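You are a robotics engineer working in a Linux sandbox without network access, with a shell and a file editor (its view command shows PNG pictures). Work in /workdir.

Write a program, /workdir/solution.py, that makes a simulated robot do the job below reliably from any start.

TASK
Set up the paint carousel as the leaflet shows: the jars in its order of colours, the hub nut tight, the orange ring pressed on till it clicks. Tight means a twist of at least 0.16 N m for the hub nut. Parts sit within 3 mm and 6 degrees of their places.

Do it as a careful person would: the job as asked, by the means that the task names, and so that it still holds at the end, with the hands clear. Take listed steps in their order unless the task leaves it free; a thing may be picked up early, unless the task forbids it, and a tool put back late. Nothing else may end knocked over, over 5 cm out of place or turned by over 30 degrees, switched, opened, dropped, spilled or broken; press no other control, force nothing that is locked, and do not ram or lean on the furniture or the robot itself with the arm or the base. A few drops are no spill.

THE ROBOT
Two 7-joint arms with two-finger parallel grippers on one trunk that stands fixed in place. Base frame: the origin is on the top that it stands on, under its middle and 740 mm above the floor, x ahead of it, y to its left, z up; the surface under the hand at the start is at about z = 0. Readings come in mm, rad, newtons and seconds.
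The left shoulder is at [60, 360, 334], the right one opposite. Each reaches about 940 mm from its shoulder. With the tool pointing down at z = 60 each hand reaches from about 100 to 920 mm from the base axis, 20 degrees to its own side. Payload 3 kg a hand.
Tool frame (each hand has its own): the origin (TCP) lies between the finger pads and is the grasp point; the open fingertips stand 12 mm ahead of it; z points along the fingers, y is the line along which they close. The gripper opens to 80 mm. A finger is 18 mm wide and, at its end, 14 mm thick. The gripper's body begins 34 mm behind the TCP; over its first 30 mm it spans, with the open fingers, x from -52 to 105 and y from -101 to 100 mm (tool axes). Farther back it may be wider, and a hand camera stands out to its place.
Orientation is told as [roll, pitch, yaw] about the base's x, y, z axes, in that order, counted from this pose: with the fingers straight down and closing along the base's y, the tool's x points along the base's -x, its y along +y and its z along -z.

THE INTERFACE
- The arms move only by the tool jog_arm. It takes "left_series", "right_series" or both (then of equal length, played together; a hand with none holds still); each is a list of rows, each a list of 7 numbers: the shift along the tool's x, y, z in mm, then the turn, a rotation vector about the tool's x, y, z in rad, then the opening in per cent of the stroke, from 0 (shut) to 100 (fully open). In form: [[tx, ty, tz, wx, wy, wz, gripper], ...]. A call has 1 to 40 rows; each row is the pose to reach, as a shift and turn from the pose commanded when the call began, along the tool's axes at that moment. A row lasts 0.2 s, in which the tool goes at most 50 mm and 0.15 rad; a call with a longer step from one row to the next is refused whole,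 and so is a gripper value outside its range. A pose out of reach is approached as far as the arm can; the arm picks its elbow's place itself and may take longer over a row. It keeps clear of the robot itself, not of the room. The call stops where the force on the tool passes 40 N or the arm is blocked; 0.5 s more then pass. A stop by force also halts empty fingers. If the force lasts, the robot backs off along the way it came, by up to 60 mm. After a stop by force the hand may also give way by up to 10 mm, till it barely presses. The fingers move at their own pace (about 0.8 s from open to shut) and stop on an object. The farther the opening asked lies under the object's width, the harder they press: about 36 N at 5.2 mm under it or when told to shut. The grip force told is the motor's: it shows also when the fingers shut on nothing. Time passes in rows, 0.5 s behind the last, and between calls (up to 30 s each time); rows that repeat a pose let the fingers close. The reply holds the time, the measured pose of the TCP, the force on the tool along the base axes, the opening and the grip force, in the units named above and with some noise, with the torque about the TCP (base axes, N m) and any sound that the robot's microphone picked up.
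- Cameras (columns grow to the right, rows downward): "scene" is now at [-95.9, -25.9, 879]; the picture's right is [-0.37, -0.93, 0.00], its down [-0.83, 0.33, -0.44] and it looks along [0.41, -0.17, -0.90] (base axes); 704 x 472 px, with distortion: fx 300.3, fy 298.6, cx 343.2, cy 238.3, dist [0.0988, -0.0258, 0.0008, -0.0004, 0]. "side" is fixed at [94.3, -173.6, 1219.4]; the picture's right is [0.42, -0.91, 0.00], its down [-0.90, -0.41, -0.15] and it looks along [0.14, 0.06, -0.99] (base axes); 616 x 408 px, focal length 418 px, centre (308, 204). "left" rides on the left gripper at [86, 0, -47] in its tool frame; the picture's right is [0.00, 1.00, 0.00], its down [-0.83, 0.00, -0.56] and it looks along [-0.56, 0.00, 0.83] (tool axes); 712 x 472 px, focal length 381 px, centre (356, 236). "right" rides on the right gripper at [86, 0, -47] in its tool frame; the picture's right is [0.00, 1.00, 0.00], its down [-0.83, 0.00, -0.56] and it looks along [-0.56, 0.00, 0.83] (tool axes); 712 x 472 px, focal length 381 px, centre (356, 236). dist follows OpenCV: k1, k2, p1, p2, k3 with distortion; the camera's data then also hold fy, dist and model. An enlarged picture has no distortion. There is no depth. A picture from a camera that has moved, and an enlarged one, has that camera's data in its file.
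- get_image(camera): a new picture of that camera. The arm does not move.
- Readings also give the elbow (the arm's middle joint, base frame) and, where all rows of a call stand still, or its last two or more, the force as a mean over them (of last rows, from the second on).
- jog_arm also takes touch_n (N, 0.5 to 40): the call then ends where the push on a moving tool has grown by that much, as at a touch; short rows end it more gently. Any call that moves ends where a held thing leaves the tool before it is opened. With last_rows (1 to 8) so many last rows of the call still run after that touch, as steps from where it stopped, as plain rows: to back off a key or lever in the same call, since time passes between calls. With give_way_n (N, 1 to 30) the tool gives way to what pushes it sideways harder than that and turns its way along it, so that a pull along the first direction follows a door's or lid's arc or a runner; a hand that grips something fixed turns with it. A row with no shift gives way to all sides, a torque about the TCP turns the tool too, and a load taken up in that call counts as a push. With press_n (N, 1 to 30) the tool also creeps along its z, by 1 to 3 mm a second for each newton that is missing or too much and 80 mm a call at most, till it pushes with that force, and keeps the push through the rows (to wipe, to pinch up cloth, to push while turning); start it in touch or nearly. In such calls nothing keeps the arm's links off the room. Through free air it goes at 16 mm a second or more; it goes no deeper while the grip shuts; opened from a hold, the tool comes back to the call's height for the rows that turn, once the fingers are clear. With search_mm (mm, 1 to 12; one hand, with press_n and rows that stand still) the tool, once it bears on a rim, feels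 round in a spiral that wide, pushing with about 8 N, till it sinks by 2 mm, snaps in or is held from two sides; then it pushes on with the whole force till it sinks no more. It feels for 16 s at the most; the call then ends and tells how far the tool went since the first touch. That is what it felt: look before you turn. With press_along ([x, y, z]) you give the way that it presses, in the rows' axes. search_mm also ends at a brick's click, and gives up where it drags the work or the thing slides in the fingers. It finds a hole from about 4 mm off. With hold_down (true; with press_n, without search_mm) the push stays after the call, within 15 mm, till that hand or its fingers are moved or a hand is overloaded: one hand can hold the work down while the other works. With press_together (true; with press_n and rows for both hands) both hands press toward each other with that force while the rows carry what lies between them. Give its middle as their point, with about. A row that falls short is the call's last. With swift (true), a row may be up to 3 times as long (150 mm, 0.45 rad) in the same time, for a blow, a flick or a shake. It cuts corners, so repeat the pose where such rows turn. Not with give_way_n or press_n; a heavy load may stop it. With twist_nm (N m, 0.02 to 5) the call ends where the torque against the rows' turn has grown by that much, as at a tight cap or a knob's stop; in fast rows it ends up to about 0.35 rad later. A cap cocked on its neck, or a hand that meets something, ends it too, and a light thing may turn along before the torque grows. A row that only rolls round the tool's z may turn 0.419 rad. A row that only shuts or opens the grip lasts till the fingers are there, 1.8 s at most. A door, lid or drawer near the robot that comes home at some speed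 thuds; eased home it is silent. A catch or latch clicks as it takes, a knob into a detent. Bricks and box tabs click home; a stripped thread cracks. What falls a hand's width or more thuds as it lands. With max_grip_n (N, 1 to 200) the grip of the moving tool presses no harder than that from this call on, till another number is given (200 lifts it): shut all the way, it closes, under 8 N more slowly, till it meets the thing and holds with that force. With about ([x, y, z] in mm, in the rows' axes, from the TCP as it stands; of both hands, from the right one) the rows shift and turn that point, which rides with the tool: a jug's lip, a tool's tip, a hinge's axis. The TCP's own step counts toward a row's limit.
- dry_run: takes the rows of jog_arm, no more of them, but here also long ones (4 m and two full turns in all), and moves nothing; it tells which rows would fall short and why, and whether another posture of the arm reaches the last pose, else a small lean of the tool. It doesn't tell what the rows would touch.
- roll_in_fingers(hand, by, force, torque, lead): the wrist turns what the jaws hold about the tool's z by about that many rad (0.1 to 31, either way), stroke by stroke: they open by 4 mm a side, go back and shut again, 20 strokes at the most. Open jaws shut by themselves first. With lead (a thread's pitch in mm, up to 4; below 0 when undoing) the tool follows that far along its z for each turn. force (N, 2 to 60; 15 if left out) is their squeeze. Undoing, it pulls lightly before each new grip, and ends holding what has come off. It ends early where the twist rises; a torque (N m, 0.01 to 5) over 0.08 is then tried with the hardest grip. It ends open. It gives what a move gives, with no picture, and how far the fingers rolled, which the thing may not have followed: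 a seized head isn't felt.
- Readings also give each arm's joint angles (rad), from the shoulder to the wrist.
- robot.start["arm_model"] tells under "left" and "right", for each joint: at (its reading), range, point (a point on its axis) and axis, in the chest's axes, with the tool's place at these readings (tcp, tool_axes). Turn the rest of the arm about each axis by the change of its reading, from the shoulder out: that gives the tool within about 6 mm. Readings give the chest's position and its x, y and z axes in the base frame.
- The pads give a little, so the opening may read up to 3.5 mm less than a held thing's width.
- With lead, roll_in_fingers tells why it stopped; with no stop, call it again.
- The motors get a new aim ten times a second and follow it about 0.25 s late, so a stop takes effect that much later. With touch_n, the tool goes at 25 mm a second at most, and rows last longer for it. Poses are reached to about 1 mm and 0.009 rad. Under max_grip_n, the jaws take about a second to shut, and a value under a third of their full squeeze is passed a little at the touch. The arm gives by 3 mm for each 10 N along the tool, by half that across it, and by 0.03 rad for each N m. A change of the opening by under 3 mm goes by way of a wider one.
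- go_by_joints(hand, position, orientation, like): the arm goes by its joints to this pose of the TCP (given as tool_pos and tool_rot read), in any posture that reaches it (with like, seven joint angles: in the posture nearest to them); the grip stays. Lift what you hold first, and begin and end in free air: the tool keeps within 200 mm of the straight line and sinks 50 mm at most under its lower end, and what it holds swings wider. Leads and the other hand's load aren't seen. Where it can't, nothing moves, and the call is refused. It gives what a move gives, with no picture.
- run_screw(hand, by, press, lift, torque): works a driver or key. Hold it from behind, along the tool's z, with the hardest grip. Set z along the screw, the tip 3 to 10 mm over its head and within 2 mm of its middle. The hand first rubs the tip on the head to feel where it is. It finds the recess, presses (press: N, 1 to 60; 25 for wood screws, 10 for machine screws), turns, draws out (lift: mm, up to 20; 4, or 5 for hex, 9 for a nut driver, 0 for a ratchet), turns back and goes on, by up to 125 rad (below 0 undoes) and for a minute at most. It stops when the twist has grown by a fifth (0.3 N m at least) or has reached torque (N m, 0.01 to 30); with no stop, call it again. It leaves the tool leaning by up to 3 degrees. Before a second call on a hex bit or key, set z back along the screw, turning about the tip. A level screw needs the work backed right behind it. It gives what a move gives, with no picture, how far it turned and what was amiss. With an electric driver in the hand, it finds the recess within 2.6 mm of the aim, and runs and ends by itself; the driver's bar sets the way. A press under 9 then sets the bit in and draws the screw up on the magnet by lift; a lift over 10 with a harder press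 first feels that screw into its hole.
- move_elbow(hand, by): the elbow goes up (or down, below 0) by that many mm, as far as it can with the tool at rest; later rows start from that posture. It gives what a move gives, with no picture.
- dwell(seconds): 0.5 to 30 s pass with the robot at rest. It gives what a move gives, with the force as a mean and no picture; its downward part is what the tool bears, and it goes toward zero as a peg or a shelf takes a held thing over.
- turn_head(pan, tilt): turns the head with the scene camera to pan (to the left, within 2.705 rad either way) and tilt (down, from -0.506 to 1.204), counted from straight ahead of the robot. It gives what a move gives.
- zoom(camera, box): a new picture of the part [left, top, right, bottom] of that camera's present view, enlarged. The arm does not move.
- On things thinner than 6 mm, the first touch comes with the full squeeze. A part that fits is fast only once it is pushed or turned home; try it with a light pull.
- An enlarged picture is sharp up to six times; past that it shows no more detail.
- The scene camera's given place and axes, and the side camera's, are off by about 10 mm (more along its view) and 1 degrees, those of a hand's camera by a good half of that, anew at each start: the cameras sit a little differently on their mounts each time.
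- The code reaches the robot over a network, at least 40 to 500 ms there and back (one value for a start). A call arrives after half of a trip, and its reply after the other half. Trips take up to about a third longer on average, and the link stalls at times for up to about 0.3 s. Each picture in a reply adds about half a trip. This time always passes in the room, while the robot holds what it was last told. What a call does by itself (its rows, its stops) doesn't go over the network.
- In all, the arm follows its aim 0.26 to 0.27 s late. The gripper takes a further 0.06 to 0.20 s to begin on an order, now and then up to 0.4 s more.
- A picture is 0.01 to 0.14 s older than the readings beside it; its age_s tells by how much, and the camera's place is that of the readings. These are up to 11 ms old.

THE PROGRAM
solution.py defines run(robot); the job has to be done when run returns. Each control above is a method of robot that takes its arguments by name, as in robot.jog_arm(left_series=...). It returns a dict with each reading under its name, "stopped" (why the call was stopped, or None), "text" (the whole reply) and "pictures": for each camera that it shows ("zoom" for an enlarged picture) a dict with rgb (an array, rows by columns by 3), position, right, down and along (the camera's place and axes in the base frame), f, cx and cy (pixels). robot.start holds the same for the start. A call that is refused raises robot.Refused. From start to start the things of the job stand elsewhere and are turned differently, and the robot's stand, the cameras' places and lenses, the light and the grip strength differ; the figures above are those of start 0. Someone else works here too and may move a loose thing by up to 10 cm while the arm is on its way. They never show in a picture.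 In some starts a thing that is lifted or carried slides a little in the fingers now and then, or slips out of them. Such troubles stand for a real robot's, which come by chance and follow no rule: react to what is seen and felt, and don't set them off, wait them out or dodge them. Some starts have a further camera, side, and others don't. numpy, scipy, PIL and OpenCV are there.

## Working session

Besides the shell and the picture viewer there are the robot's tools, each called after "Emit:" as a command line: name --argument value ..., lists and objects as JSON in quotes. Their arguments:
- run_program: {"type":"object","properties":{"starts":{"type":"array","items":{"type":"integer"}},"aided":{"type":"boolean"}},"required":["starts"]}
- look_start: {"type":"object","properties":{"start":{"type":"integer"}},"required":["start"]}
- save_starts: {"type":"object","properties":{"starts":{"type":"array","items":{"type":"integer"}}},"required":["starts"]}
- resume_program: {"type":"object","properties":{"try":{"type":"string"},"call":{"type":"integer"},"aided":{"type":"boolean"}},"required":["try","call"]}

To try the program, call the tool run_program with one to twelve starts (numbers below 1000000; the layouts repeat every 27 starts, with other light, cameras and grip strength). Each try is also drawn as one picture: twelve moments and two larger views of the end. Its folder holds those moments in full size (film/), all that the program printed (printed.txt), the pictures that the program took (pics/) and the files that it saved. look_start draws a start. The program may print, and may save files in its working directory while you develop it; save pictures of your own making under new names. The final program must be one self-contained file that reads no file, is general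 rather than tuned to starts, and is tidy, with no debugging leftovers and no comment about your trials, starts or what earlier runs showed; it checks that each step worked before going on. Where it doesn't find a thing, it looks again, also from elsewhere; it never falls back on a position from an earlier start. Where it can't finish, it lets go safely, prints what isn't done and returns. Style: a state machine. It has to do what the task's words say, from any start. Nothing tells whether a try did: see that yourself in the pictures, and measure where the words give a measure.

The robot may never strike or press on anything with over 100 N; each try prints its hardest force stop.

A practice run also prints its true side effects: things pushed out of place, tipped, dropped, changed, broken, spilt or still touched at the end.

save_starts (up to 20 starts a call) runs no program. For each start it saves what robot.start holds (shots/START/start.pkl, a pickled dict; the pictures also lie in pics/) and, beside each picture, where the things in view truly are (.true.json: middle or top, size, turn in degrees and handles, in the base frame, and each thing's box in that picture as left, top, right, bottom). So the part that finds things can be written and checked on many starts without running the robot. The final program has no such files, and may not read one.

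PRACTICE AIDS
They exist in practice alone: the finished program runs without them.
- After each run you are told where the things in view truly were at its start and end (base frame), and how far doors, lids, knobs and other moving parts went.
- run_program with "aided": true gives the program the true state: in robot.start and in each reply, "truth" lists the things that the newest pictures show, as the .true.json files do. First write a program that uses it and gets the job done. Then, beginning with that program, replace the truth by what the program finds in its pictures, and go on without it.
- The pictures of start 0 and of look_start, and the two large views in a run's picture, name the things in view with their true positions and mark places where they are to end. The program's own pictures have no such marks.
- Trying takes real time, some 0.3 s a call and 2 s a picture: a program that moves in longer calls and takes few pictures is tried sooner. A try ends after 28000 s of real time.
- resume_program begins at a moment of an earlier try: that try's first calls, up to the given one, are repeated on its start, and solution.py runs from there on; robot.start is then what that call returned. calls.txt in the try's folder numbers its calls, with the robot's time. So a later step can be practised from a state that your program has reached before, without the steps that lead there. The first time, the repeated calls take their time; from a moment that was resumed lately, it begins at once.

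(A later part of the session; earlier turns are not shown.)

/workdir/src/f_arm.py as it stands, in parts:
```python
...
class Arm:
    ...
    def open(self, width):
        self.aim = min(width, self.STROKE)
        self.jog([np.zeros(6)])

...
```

View /workdir/runs/040_start14/film.png

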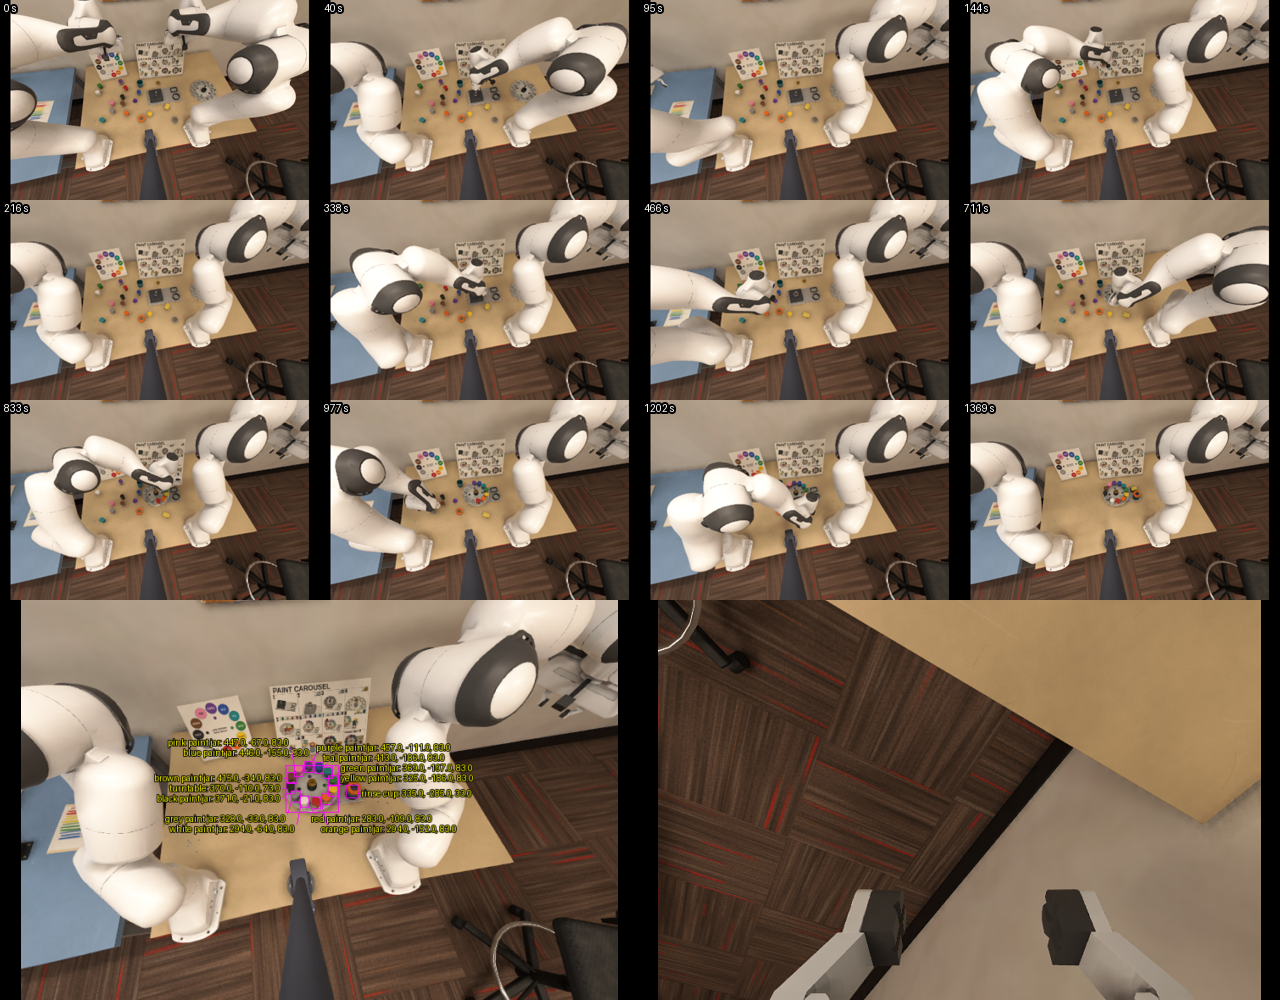

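View /workdir/runs/040_start15/film.png

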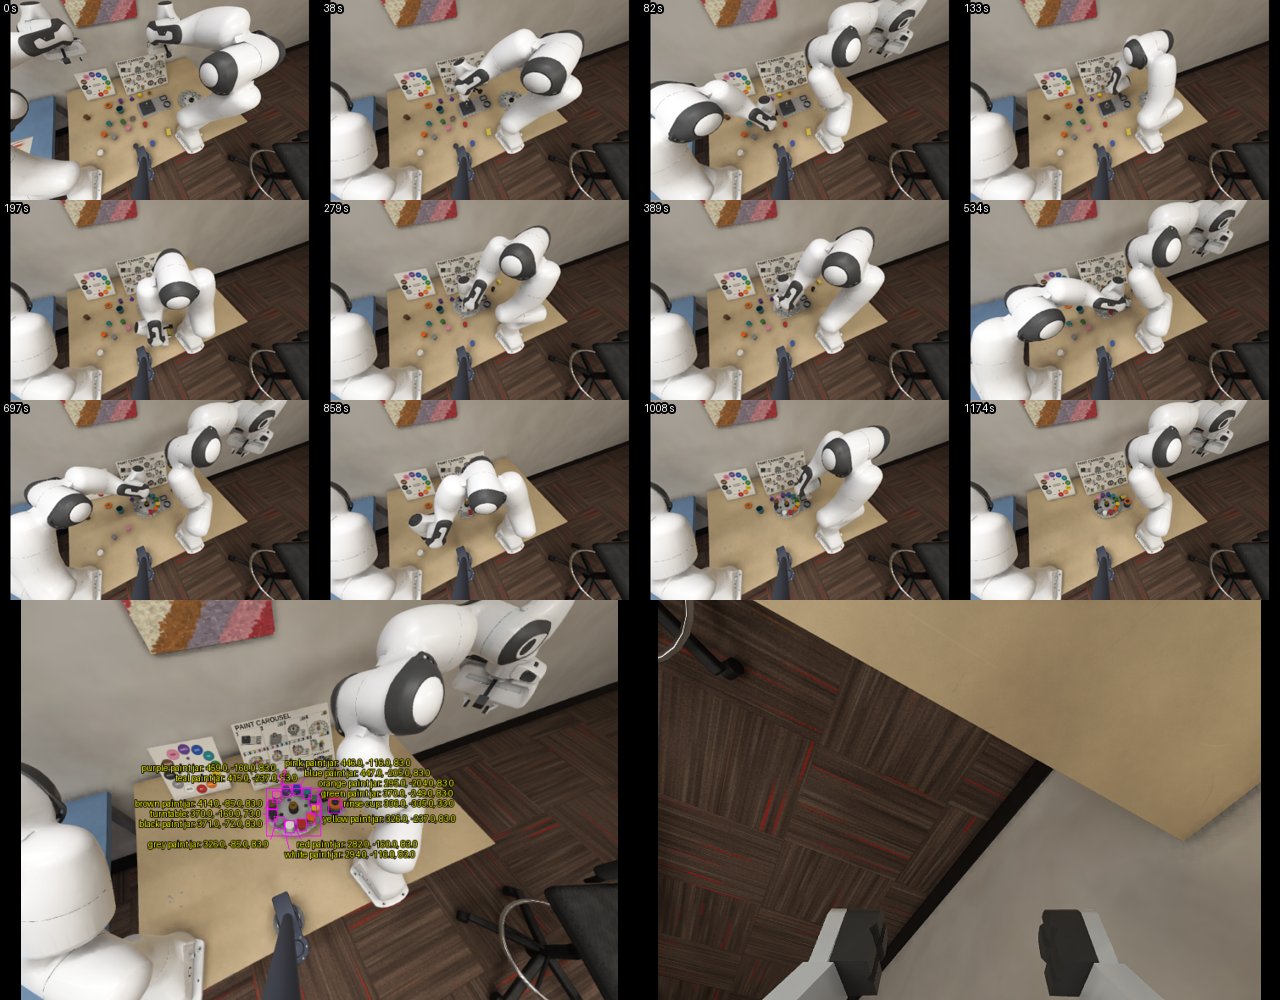

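View /workdir/runs/040_start16/film.png

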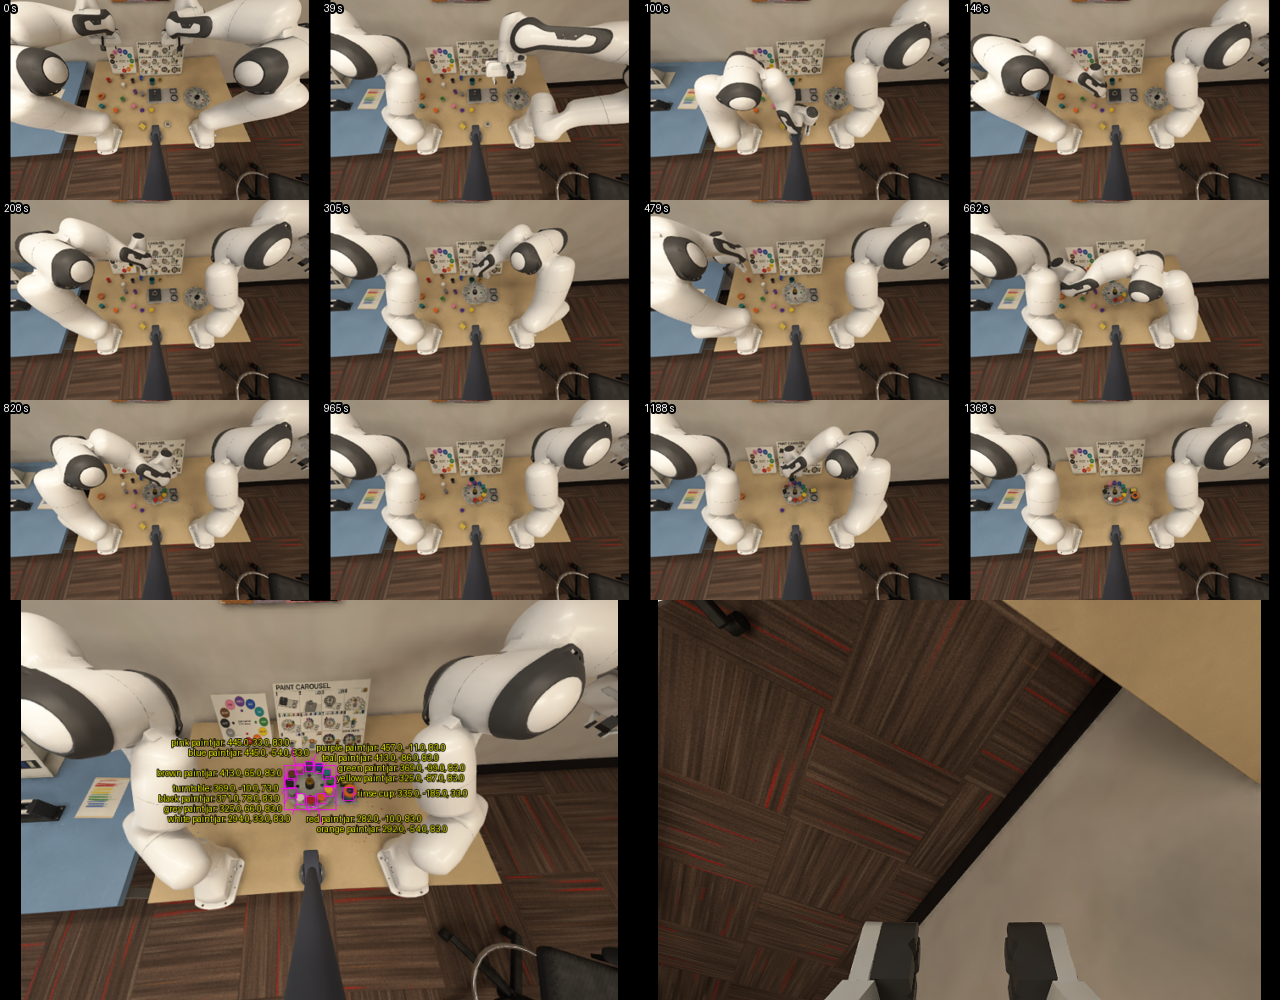

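View /workdir/runs/040_start17/film.png

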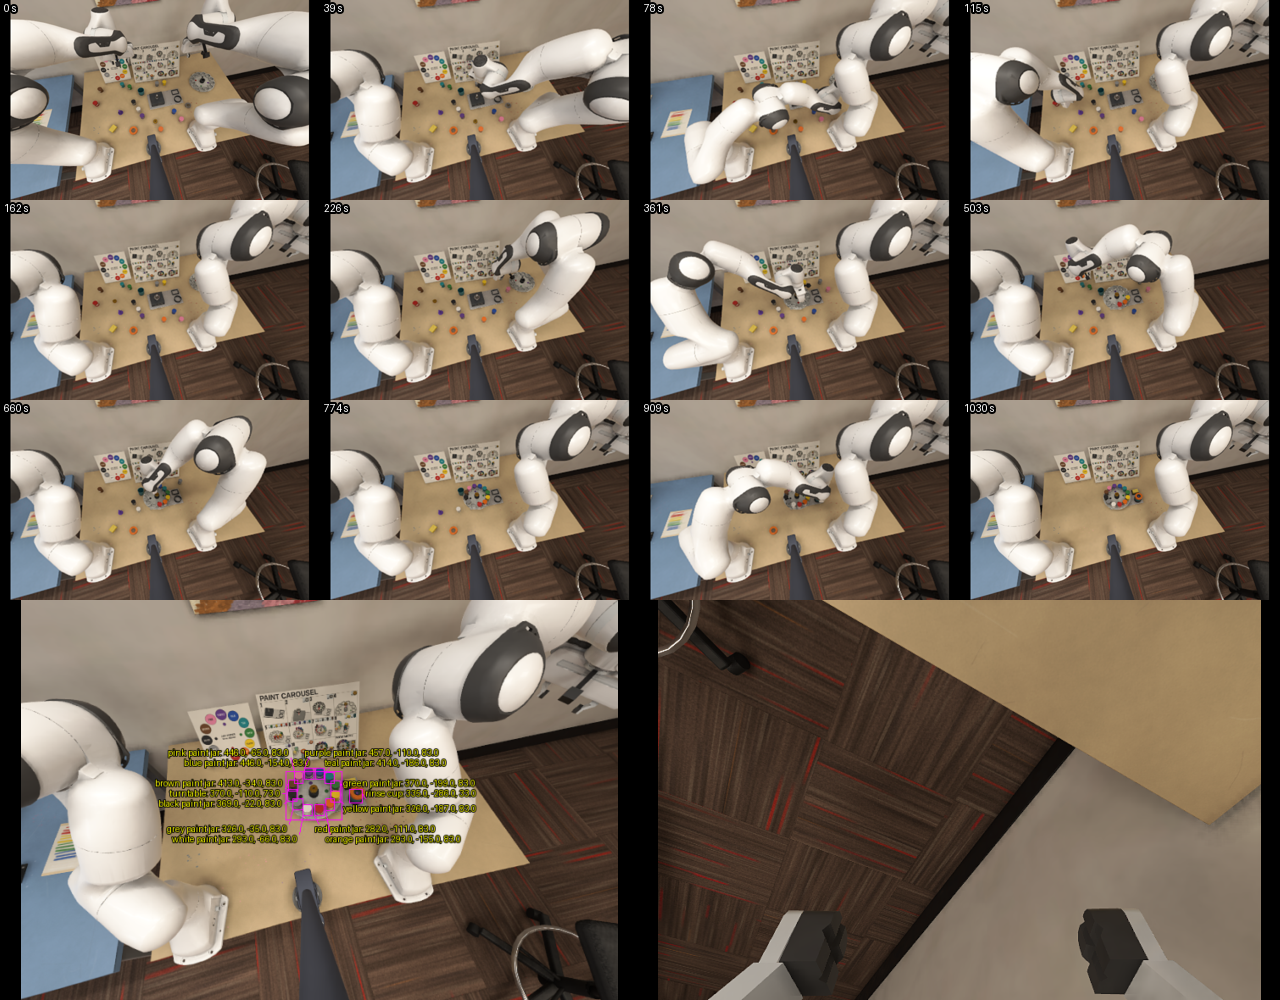

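```bash
cd /workdir; cat > dev/lastpics.py <<'EOF'
import sys, glob, os
from PIL import Image, ImageDraw
run = sys.argv[1]; n = int(sys.argv[2])
dirs = sorted(glob.glob(f'runs/{run}_start*'))
if len(sys.argv) > 3:
    dirs = [f'runs/{run}_start{s}' for s in sys.argv[3:]]
W, H = 474, 314
im = Image.new('RGB', (W*n, H*len(dirs)))
for r, d in enumerate(dirs):
    ps = sorted(glob.glob(d+'/pics/*.png'), key=lambda p: int(os.path.basename(p).split('_')[0]))
    ps = [p for p in ps if 'left' in p or 'right' in p or 'zoom' in p][-n:]
    for c, p in enumerate(ps):
        t = Image.open(p).convert('RGB').resize((W, H), Image.LANCZOS)
        ImageDraw.Draw(t).text((4, 4), d[5:]+' '+os.path.basename(p), fill=(255, 255, 0))
        im.paste(t, (c*W, r*H))
im.save(f'/tmp/last_{run}.png')
EOF
python3 dev/lastpics.py 040 3; tail -25 runs/040_start17/calls.txt | cut -c1-160; grep -n "def state_\|def [a-z_]*(self" src/h_job.py | head -80
```

```text
789 988.7 s jog_arm
790 990.3 s jog_arm
791 992.5 s jog_arm
792 994.4 s jog_arm
793 994.4 s get_image
794 996.1 s jog_arm
795 1002.5 s jog_arm
796 1002.5 s get_image
797 1004.7 s jog_arm
798 1006.3 s jog_arm
799 1008.5 s jog_arm
800 1010.6 s jog_arm
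801 1012.0 s jog_arm
802 1013.8 s jog_arm
803 1013.8 s get_image
804 1014.0 s dry_run
805 1014.1 s dry_run
806 1015.5 s jog_arm
807 1018.8 s go_by_joints
808 1019.7 s jog_arm
809 1019.8 s get_image
810 1019.9 s dry_run
811 1023.6 s go_by_joints
812 1023.7 s get_image
813 1030.5 s go_by_joints
26:    def __init__(self, robot):
38:    def run(self):
56:    def use(self, arm):
62:    def park(self):
71:    def rise(self):
83:    def travel(self, pose):
101:    def look_from(self, pose):
108:    def look_round(self, stations):
115:    def look_at(self, point, distance, count, pitch=0.35, span=None):
130:    def close_views(self, point):
133:    def ever_wider_looks(self, point):
142:    def near(self, point, but=()):
145:    def identify(self, views):
160:    def look_closely(self, spot):
166:    def spots_of_part(self, views):
181:    def find_small_part(self, views):
186:    def recognise(self, views, name, pose):
195:    def is_in_place(self, views, name):
200:    def has_got_into_place(self, views):
204:    def is_on_its_place(self):
209:    def check_carousel(self, views, blockers=()):
220:    def fit_in_fingers(self, view, pose, freedoms=None, reaches=(5, 3, 2, 1, 1)):
226:    def slide_in_fingers(self, view):
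242:    def is_holding(self):
247:    def is_over_goal(self):
250:    def is_stuck(self):
254:    def put(self):
259:    def wake(self):
266:    def survey(self):
274:    def calibrate(self):
291:    def locate(self):
298:    def search(self):
317:    def choose(self):
334:    def spots_for(self, arm, room):
337:    def offers(self, room):
343:    def proper_offers(self, room, spots):
354:    def rough_offers(self, room, spots):
365:    def plan(self):
376:    def set_aside(self):
384:    def make_room(self):
406:    def approach(self):
425:    def grasp(self):
447:    def carry(self):
454:    def align(self):
470:    def mounting(self):
473:    def set_down(self):
479:    def seat(self):
491:    def regrip(self, force):
501:    def thread(self):
515:    def tighten(self):
527:    def snap_on(self):
550:    def release(self):
560:    def verify_aside(self):
567:    def verify(self):
582:    def recover(self):
598:    def put_back(self):
612:    def inspect(self):
628:    def centre(self):
634:    def finish(self):
```

View /tmp/last_040.png

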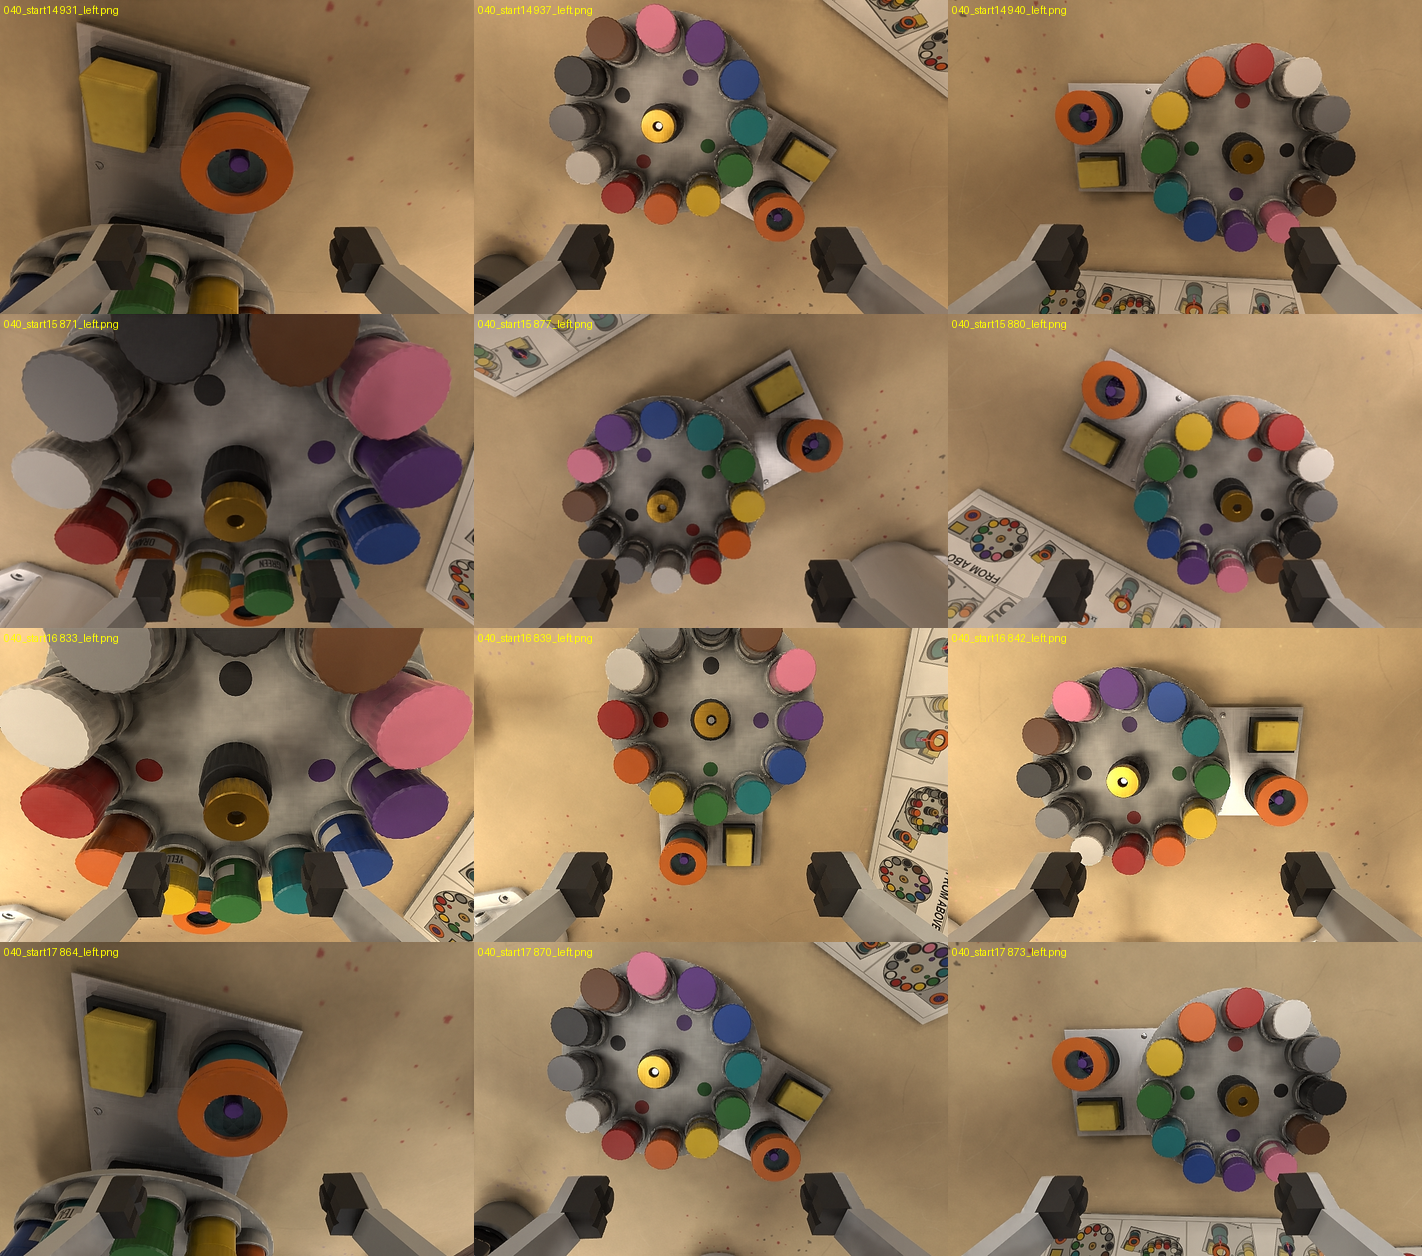

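Emit:
run_program --starts '[18,19,20,21,22,23]'

```text
start 18: the program ran to its end; ended at 1279 s after 786 calls; force stops 0; side effects: none; picture: runs/041_start18/film.png
truly, at the start (base frame, mm): thrust bearing middle [197.0, -267.0, 6.0], turned -72.0 degrees; turntable middle [302.0, -570.0, 16.0], turned 54.0 degrees; red paint jar middle [458.0, 40.0, 21.0], turned 8.0 degrees; orange paint jar middle [315.0, 232.0, 21.0], turned 170.0 degrees; yellow paint jar middle [416.0, 276.0, 21.0], turned -3.0 degrees; green paint jar middle [515.0, 343.0, 21.0], turned 155.0 degrees; teal paint jar middle [158.0, -10.0, 21.0], turned -177.0 degrees; blue paint jar middle [235.0, 145.0, 21.0], turned -19.0 degrees; purple paint jar middle [391.0, 3.0, 21.0], turned -35.0 degrees; pink paint jar middle [227.0, 225.0, 21.0], turned -19.0 degrees; brown paint jar middle [249.0, 45.0, 21.0], turned -115.0 degrees; black paint jar middle [301.0, 152.0, 21.0], turned -89.0 degrees; grey paint jar middle [203.0, -196.0, 21.0], turned 41.0 degrees; white paint jar middle [490.0, -157.0, 21.0], turned -3.0 degrees; rinse cup middle [531.0, 62.0, 28.0], turned -139.0 degrees; brush scrubber middle [546.0, -132.0, 24.0], turned -95.0 degrees
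truly, at the end (base frame, mm): thrust bearing middle [369.0, -110.0, 51.0], turned -58.0 degrees; turntable middle [370.0, -110.0, 73.0], turned -90.0 degrees; red paint jar middle [283.0, -110.0, 83.0], turned -68.0 degrees; orange paint jar middle [294.0, -153.0, 83.0], turned -145.0 degrees; yellow paint jar middle [326.0, -186.0, 83.0], turned -3.0 degrees; green paint jar middle [370.0, -198.0, 83.0], turned 21.0 degrees; teal paint jar middle [414.0, -186.0, 83.0], turned 154.0 degrees; blue paint jar middle [447.0, -154.0, 83.0], turned -17.0 degrees; purple paint jar middle [458.0, -110.0, 83.0], turned -26.0 degrees; pink paint jar middle [446.0, -66.0, 83.0], turned -34.0 degrees; brown paint jar middle [415.0, -33.0, 83.0], turned -144.0 degrees; black paint jar middle [371.0, -21.0, 83.0], turned -46.0 degrees; grey paint jar middle [326.0, -33.0, 83.0], turned 7.0 degrees; white paint jar middle [294.0, -66.0, 83.0], turned -63.0 degrees; rinse cup middle [336.0, -285.0, 33.0], turned 71.0 degrees; brush scrubber middle [336.0, -285.0, 33.0], turned 161.0 degrees
purple: the right arm was stopped: stopped in row 5 (right hand): the held thing left the tool; the commanded pose is now the measured one
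black: the right arm was stopped: stopped in row 5 (right hand): the held thing left the tool; the commanded pose is now the measured one
grey: it is no longer where it was
All parts are in their places.

start 19: the program ran to its end; ended at 1279 s after 1005 calls; force stops 0; side effects: none; picture: runs/041_start19/film.png
truly, at the start (base frame, mm): thrust bearing middle [503.0, 57.0, 6.0], turned -17.0 degrees; turntable middle [336.0, -249.0, 16.0], turned -30.0 degrees; red paint jar middle [363.0, 302.0, 21.0], turned 78.0 degrees; orange paint jar middle [495.0, 129.0, 21.0], turned 46.0 degrees; yellow paint jar middle [479.0, 332.0, 21.0], turned -104.0 degrees; green paint jar middle [405.0, 521.0, 21.0], turned -5.0 degrees; teal paint jar middle [280.0, 421.0, 21.0], turned 40.0 degrees; blue paint jar middle [457.0, 461.0, 21.0], turned 22.0 degrees; purple paint jar middle [238.0, 630.0, 21.0], turned -59.0 degrees; pink paint jar middle [144.0, 66.0, 21.0], turned -112.0 degrees; brown paint jar middle [302.0, 650.0, 21.0], turned -23.0 degrees; black paint jar middle [222.0, 190.0, 21.0], turned 155.0 degrees; grey paint jar middle [331.0, 485.0, 21.0], turned -82.0 degrees; white paint jar middle [107.0, 167.0, 21.0], turned 111.0 degrees; rinse cup middle [230.0, 514.0, 28.0], turned 58.0 degrees; brush scrubber middle [480.0, 266.0, 24.0], turned -171.0 degrees
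truly, at the end (base frame, mm): thrust bearing middle [370.0, 190.0, 51.0], turned -32.0 degrees; turntable middle [370.0, 190.0, 73.0], turned -91.0 degrees; red paint jar middle [282.0, 190.0, 83.0], turned 15.0 degrees; orange paint jar middle [294.0, 147.0, 83.0], turned 20.0 degrees; yellow paint jar middle [324.0, 114.0, 83.0], turned -45.0 degrees; green paint jar middle [369.0, 101.0, 83.0], turned -7.0 degrees; teal paint jar middle [412.0, 114.0, 83.0], turned -36.0 degrees; blue paint jar middle [446.0, 145.0, 83.0], turned -69.0 degrees; purple paint jar middle [457.0, 189.0, 83.0], turned 152.0 degrees; pink paint jar middle [446.0, 233.0, 83.0], turned -113.0 degrees; brown paint jar middle [415.0, 266.0, 83.0], turned -84.0 degrees; black paint jar middle [371.0, 277.0, 83.0], turned 110.0 degrees; grey paint jar middle [326.0, 267.0, 83.0], turned -130.0 degrees; white paint jar middle [294.0, 234.0, 83.0], turned 50.0 degrees; rinse cup middle [335.0, 15.0, 33.0], turned -4.0 degrees; brush scrubber middle [333.0, 16.0, 33.0], turned -67.0 degrees
red: it is no longer where it was
orange: the right arm was stopped: stopped in row 5 (right hand): the held thing left the tool; the commanded pose is now the measured one
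grey: the right arm was stopped: stopped in row 5 (right hand): the held thing left the tool; the commanded pose is now the measured one
All parts are in their places.

start 20: the program ran to its end; ended at 1488 s after 941 calls; force stops 1, the hardest at 40 N; side effects: none; picture: runs/041_start20/film.png
truly, at the start (base frame, mm): thrust bearing middle [167.0, -80.0, 6.0], turned -142.0 degrees; turntable middle [372.0, -569.0, 16.0], turned -98.0 degrees; red paint jar middle [126.0, 218.0, 21.0], turned 141.0 degrees; orange paint jar middle [75.0, 54.0, 21.0], turned -167.0 degrees; yellow paint jar middle [514.0, -87.0, 21.0], turned -100.0 degrees; green paint jar middle [444.0, -40.0, 21.0], turned 20.0 degrees; teal paint jar middle [86.0, -65.0, 21.0], turned 16.0 degrees; blue paint jar middle [207.0, -187.0, 21.0], turned -145.0 degrees; purple paint jar middle [329.0, 139.0, 21.0], turned 16.0 degrees; pink paint jar middle [364.0, 222.0, 21.0], turned -61.0 degrees; brown paint jar middle [450.0, 123.0, 21.0], turned 144.0 degrees; black paint jar middle [593.0, 5.0, 21.0], turned -93.0 degrees; grey paint jar middle [488.0, 209.0, 21.0], turned 42.0 degrees; white paint jar middle [255.0, 271.0, 21.0], turned 131.0 degrees; rinse cup middle [497.0, 318.0, 28.0], turned 59.0 degrees; brush scrubber middle [313.0, -48.0, 24.0], turned -74.0 degrees
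truly, at the end (base frame, mm): thrust bearing middle [370.0, -161.0, 51.0], turned -82.0 degrees; turntable middle [370.0, -161.0, 73.0], turned -90.0 degrees; red paint jar middle [283.0, -161.0, 83.0], turned 70.0 degrees; orange paint jar middle [294.0, -205.0, 83.0], turned 164.0 degrees; yellow paint jar middle [327.0, -236.0, 83.0], turned -11.0 degrees; green paint jar middle [370.0, -248.0, 83.0], turned -70.0 degrees; teal paint jar middle [414.0, -237.0, 83.0], turned 91.0 degrees; blue paint jar middle [447.0, -205.0, 83.0], turned 94.0 degrees; purple paint jar middle [458.0, -160.0, 83.0], turned -7.0 degrees; pink paint jar middle [447.0, -117.0, 83.0], turned -76.0 degrees; brown paint jar middle [415.0, -84.0, 83.0], turned -86.0 degrees; black paint jar middle [371.0, -73.0, 83.0], turned -93.0 degrees; grey paint jar middle [326.0, -85.0, 83.0], turned 117.0 degrees; white paint jar middle [295.0, -117.0, 83.0], turned 86.0 degrees; rinse cup middle [335.0, -336.0, 33.0], turned -106.0 degrees; brush scrubber middle [334.0, -336.0, 33.0], turned -88.0 degrees
bearing: the fingers met something on their way down
red: the right arm fell short of its aim
red: the right arm fell short of its aim
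purple: the left arm was stopped: stopped in row 8 (left hand): the held thing left the tool; the commanded pose is now the measured one
brown: the left arm was stopped: stopped in row 5 (left hand): the held thing left the tool; the commanded pose is now the measured one
All parts are in their places.

start 21: the program ran to its end; ended at 1094 s after 742 calls; force stops 0; side effects: none; picture: runs/041_start21/film.png
truly, at the start (base frame, mm): thrust bearing middle [199.0, -157.0, 6.0], turned 59.0 degrees; turntable middle [395.0, -464.0, 16.0], turned -91.0 degrees; red paint jar middle [615.0, 59.0, 21.0], turned 90.0 degrees; orange paint jar middle [381.0, 202.0, 21.0], turned 170.0 degrees; yellow paint jar middle [265.0, 171.0, 21.0], turned 8.0 degrees; green paint jar middle [514.0, -3.0, 21.0], turned 71.0 degrees; teal paint jar middle [91.0, -1.0, 21.0], turned 59.0 degrees; blue paint jar middle [562.0, 355.0, 21.0], turned -144.0 degrees; purple paint jar middle [225.0, 46.0, 21.0], turned -136.0 degrees; pink paint jar middle [167.0, -75.0, 21.0], turned 12.0 degrees; brown paint jar middle [569.0, 130.0, 21.0], turned 129.0 degrees; black paint jar middle [95.0, 70.0, 21.0], turned 48.0 degrees; grey paint jar middle [467.0, 396.0, 21.0], turned 116.0 degrees; white paint jar middle [463.0, 252.0, 21.0], turned -61.0 degrees; rinse cup middle [436.0, 44.0, 28.0], turned 51.0 degrees; brush scrubber middle [303.0, 276.0, 24.0], turned -130.0 degrees
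truly, at the end (base frame, mm): thrust bearing middle [370.0, -110.0, 51.0], turned 74.0 degrees; turntable middle [370.0, -110.0, 73.0], turned -90.0 degrees; red paint jar middle [282.0, -109.0, 83.0], turned 60.0 degrees; orange paint jar middle [293.0, -154.0, 83.0], turned -175.0 degrees; yellow paint jar middle [325.0, -187.0, 83.0], turned 22.0 degrees; green paint jar middle [369.0, -198.0, 83.0], turned 41.0 degrees; teal paint jar middle [413.0, -186.0, 83.0], turned 74.0 degrees; blue paint jar middle [445.0, -155.0, 83.0], turned 140.0 degrees; purple paint jar middle [457.0, -111.0, 83.0], turned -150.0 degrees; pink paint jar middle [446.0, -67.0, 83.0], turned 72.0 degrees; brown paint jar middle [414.0, -34.0, 83.0], turned 99.0 degrees; black paint jar middle [371.0, -22.0, 83.0], turned 18.0 degrees; grey paint jar middle [326.0, -33.0, 83.0], turned -5.0 degrees; white paint jar middle [293.0, -66.0, 83.0], turned -122.0 degrees; rinse cup middle [335.0, -285.0, 33.0], turned -83.0 degrees; brush scrubber middle [333.0, -284.0, 33.0], turned -174.0 degrees
All parts are in their places.

start 22: the program ran to its end; ended at 1037 s after 812 calls; force stops 0; side effects: none; picture: runs/041_start22/film.png
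truly, at the start (base frame, mm): thrust bearing middle [223.0, -212.0, 6.0], turned 112.0 degrees; turntable middle [371.0, -527.0, 16.0], turned -39.0 degrees; red paint jar middle [370.0, 354.0, 21.0], turned 125.0 degrees; orange paint jar middle [298.0, 385.0, 21.0], turned -157.0 degrees; yellow paint jar middle [132.0, 55.0, 21.0], turned -27.0 degrees; green paint jar middle [521.0, 295.0, 21.0], turned -156.0 degrees; teal paint jar middle [224.0, 223.0, 21.0], turned 169.0 degrees; blue paint jar middle [501.0, -259.0, 21.0], turned -112.0 degrees; purple paint jar middle [250.0, 286.0, 21.0], turned 76.0 degrees; pink paint jar middle [551.0, -44.0, 21.0], turned 157.0 degrees; brown paint jar middle [463.0, 182.0, 21.0], turned -126.0 degrees; black paint jar middle [260.0, -141.0, 21.0], turned -159.0 degrees; grey paint jar middle [529.0, -126.0, 21.0], turned 6.0 degrees; white paint jar middle [291.0, 69.0, 21.0], turned 2.0 degrees; rinse cup middle [484.0, -39.0, 28.0], turned 93.0 degrees; brush scrubber middle [346.0, 153.0, 24.0], turned 160.0 degrees
truly, at the end (base frame, mm): thrust bearing middle [370.0, -110.0, 51.0], turned 126.0 degrees; turntable middle [370.0, -110.0, 73.0], turned -90.0 degrees; red paint jar middle [281.0, -110.0, 83.0], turned 50.0 degrees; orange paint jar middle [294.0, -154.0, 83.0], turned 128.0 degrees; yellow paint jar middle [326.0, -187.0, 83.0], turned 49.0 degrees; green paint jar middle [370.0, -199.0, 83.0], turned -141.0 degrees; teal paint jar middle [414.0, -186.0, 83.0], turned 79.0 degrees; blue paint jar middle [446.0, -155.0, 83.0], turned 158.0 degrees; purple paint jar middle [458.0, -111.0, 83.0], turned 30.0 degrees; pink paint jar middle [447.0, -67.0, 83.0], turned -69.0 degrees; brown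 paint jar middle [415.0, -34.0, 83.0], turned -126.0 degrees; black paint jar middle [370.0, -23.0, 83.0], turned -174.0 degrees; grey paint jar middle [326.0, -34.0, 83.0], turned -99.0 degrees; white paint jar middle [294.0, -66.0, 83.0], turned -29.0 degrees; rinse cup middle [335.0, -285.0, 33.0], turned 5.0 degrees; brush scrubber middle [335.0, -286.0, 33.0], turned 131.0 degrees
cup: it is no longer where it was
All parts are in their places.

start 23: the program ran to its end; ended at 1698 s after 1177 calls; force stops 0; side effects: none; picture: runs/041_start23/film.png
truly, at the start (base frame, mm): thrust bearing middle [114.0, -162.0, 6.0], turned 157.0 degrees; turntable middle [369.0, -457.0, 16.0], turned -177.0 degrees; red paint jar middle [318.0, 322.0, 21.0], turned -143.0 degrees; orange paint jar middle [-34.0, 133.0, 21.0], turned -132.0 degrees; yellow paint jar middle [133.0, -78.0, 21.0], turned 125.0 degrees; green paint jar middle [484.0, 409.0, 21.0], turned 13.0 degrees; teal paint jar middle [308.0, 166.0, 21.0], turned -21.0 degrees; blue paint jar middle [177.0, 167.0, 21.0], turned 115.0 degrees; purple paint jar middle [256.0, 97.0, 21.0], turned 138.0 degrees; pink paint jar middle [257.0, 396.0, 21.0], turned 1.0 degrees; brown paint jar middle [246.0, 158.0, 21.0], turned -16.0 degrees; black paint jar middle [414.0, 477.0, 21.0], turned -120.0 degrees; grey paint jar middle [328.0, 234.0, 21.0], turned -137.0 degrees; white paint jar middle [337.0, 449.0, 21.0], turned -77.0 degrees; rinse cup middle [367.0, 94.0, 28.0], turned 172.0 degrees; brush scrubber middle [420.0, 168.0, 24.0], turned 123.0 degrees
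truly, at the end (base frame, mm): thrust bearing middle [270.0, -10.0, 51.0], turned -176.0 degrees; turntable middle [270.0, -10.0, 73.0], turned -90.0 degrees; red paint jar middle [183.0, -10.0, 83.0], turned -143.0 degrees; orange paint jar middle [195.0, -54.0, 83.0], turned -102.0 degrees; yellow paint jar middle [227.0, -86.0, 83.0], turned 67.0 degrees; green paint jar middle [271.0, -97.0, 83.0], turned -32.0 degrees; teal paint jar middle [315.0, -86.0, 83.0], turned -52.0 degrees; blue paint jar middle [347.0, -54.0, 83.0], turned -3.0 degrees; purple paint jar middle [358.0, -8.0, 83.0], turned 107.0 degrees; pink paint jar middle [347.0, 34.0, 83.0], turned 0.0 degrees; brown paint jar middle [313.0, 66.0, 83.0], turned -136.0 degrees; black paint jar middle [270.0, 79.0, 83.0], turned -179.0 degrees; grey paint jar middle [226.0, 66.0, 83.0], turned -61.0 degrees; white paint jar middle [194.0, 33.0, 83.0], turned -154.0 degrees; rinse cup middle [236.0, -185.0, 33.0], turned 32.0 degrees; brush scrubber middle [234.0, -184.0, 33.0], turned -30.0 degrees
pink: the left arm was stopped: stopped in row 7 (left hand): the held thing left the tool; the commanded pose is now the measured one
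white: the left arm fell short of its aim
sponge: the left arm fell short of its aim
sponge: the left arm fell short of its aim
sponge: the left arm fell short of its aim
sponge: the left arm fell short of its aim
sponge: it is no longer seen in its place
sponge: no grasp is found
sponge: no grasp is found
sponge: no grasp is found
sponge: no arm can get at it
Not done: sponge
```

```bash
cd /workdir; python3 dev/lastpics.py 041 3 18 19 20 21 22; cp /tmp/last_041.png /tmp/last_041a.png; ls runs/041_start23/pics/*.png | sed 's/.*\///' | sort -n | tail -70 | tr '\n' ' '
```

```text
943_left.png 949_left.png 970_left.png 975_left.png 982_left.png 995_left.png 1005_left.png 1011_left.png 1014_left.png 1022_left.png 1034_left.png 1039_left.png 1044_left.png 1051_left.png 1061_left.png 1066_left.png 1069_left.png 1075_left.png 1085_left.png 1090_left.png 1094_left.png 1101_left.png 1107_left.png 1110_left.png 1114_left.png 1117_left.png 1120_left.png 1121_zoom.png 1124_left.png 1125_zoom.png 1128_left.png 1129_zoom.png 1132_left.png 1133_zoom.png 1136_left.png 1137_zoom.png 1140_left.png 1141_zoom.png 1167_right.png 1170_right.png 1173_right.png 1174_zoom.png 1177_right.png 1178_zoom.png 1181_right.png 1182_zoom.png 1186_right.png 1189_right.png 1192_right.png 1193_zoom.png 1197_right.png 1198_zoom.png 1201_right.png 1202_zoom.png 1206_right.png 1209_right.png 1212_right.png 1213_zoom.png 1216_right.png 1217_zoom.png 1220_right.png 1221_zoom.png 1225_right.png 1228_right.png 1231_right.png 1232_zoom.png 1235_right.png 1236_zoom.png 1239_right.png 1240_zoom.png 
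```

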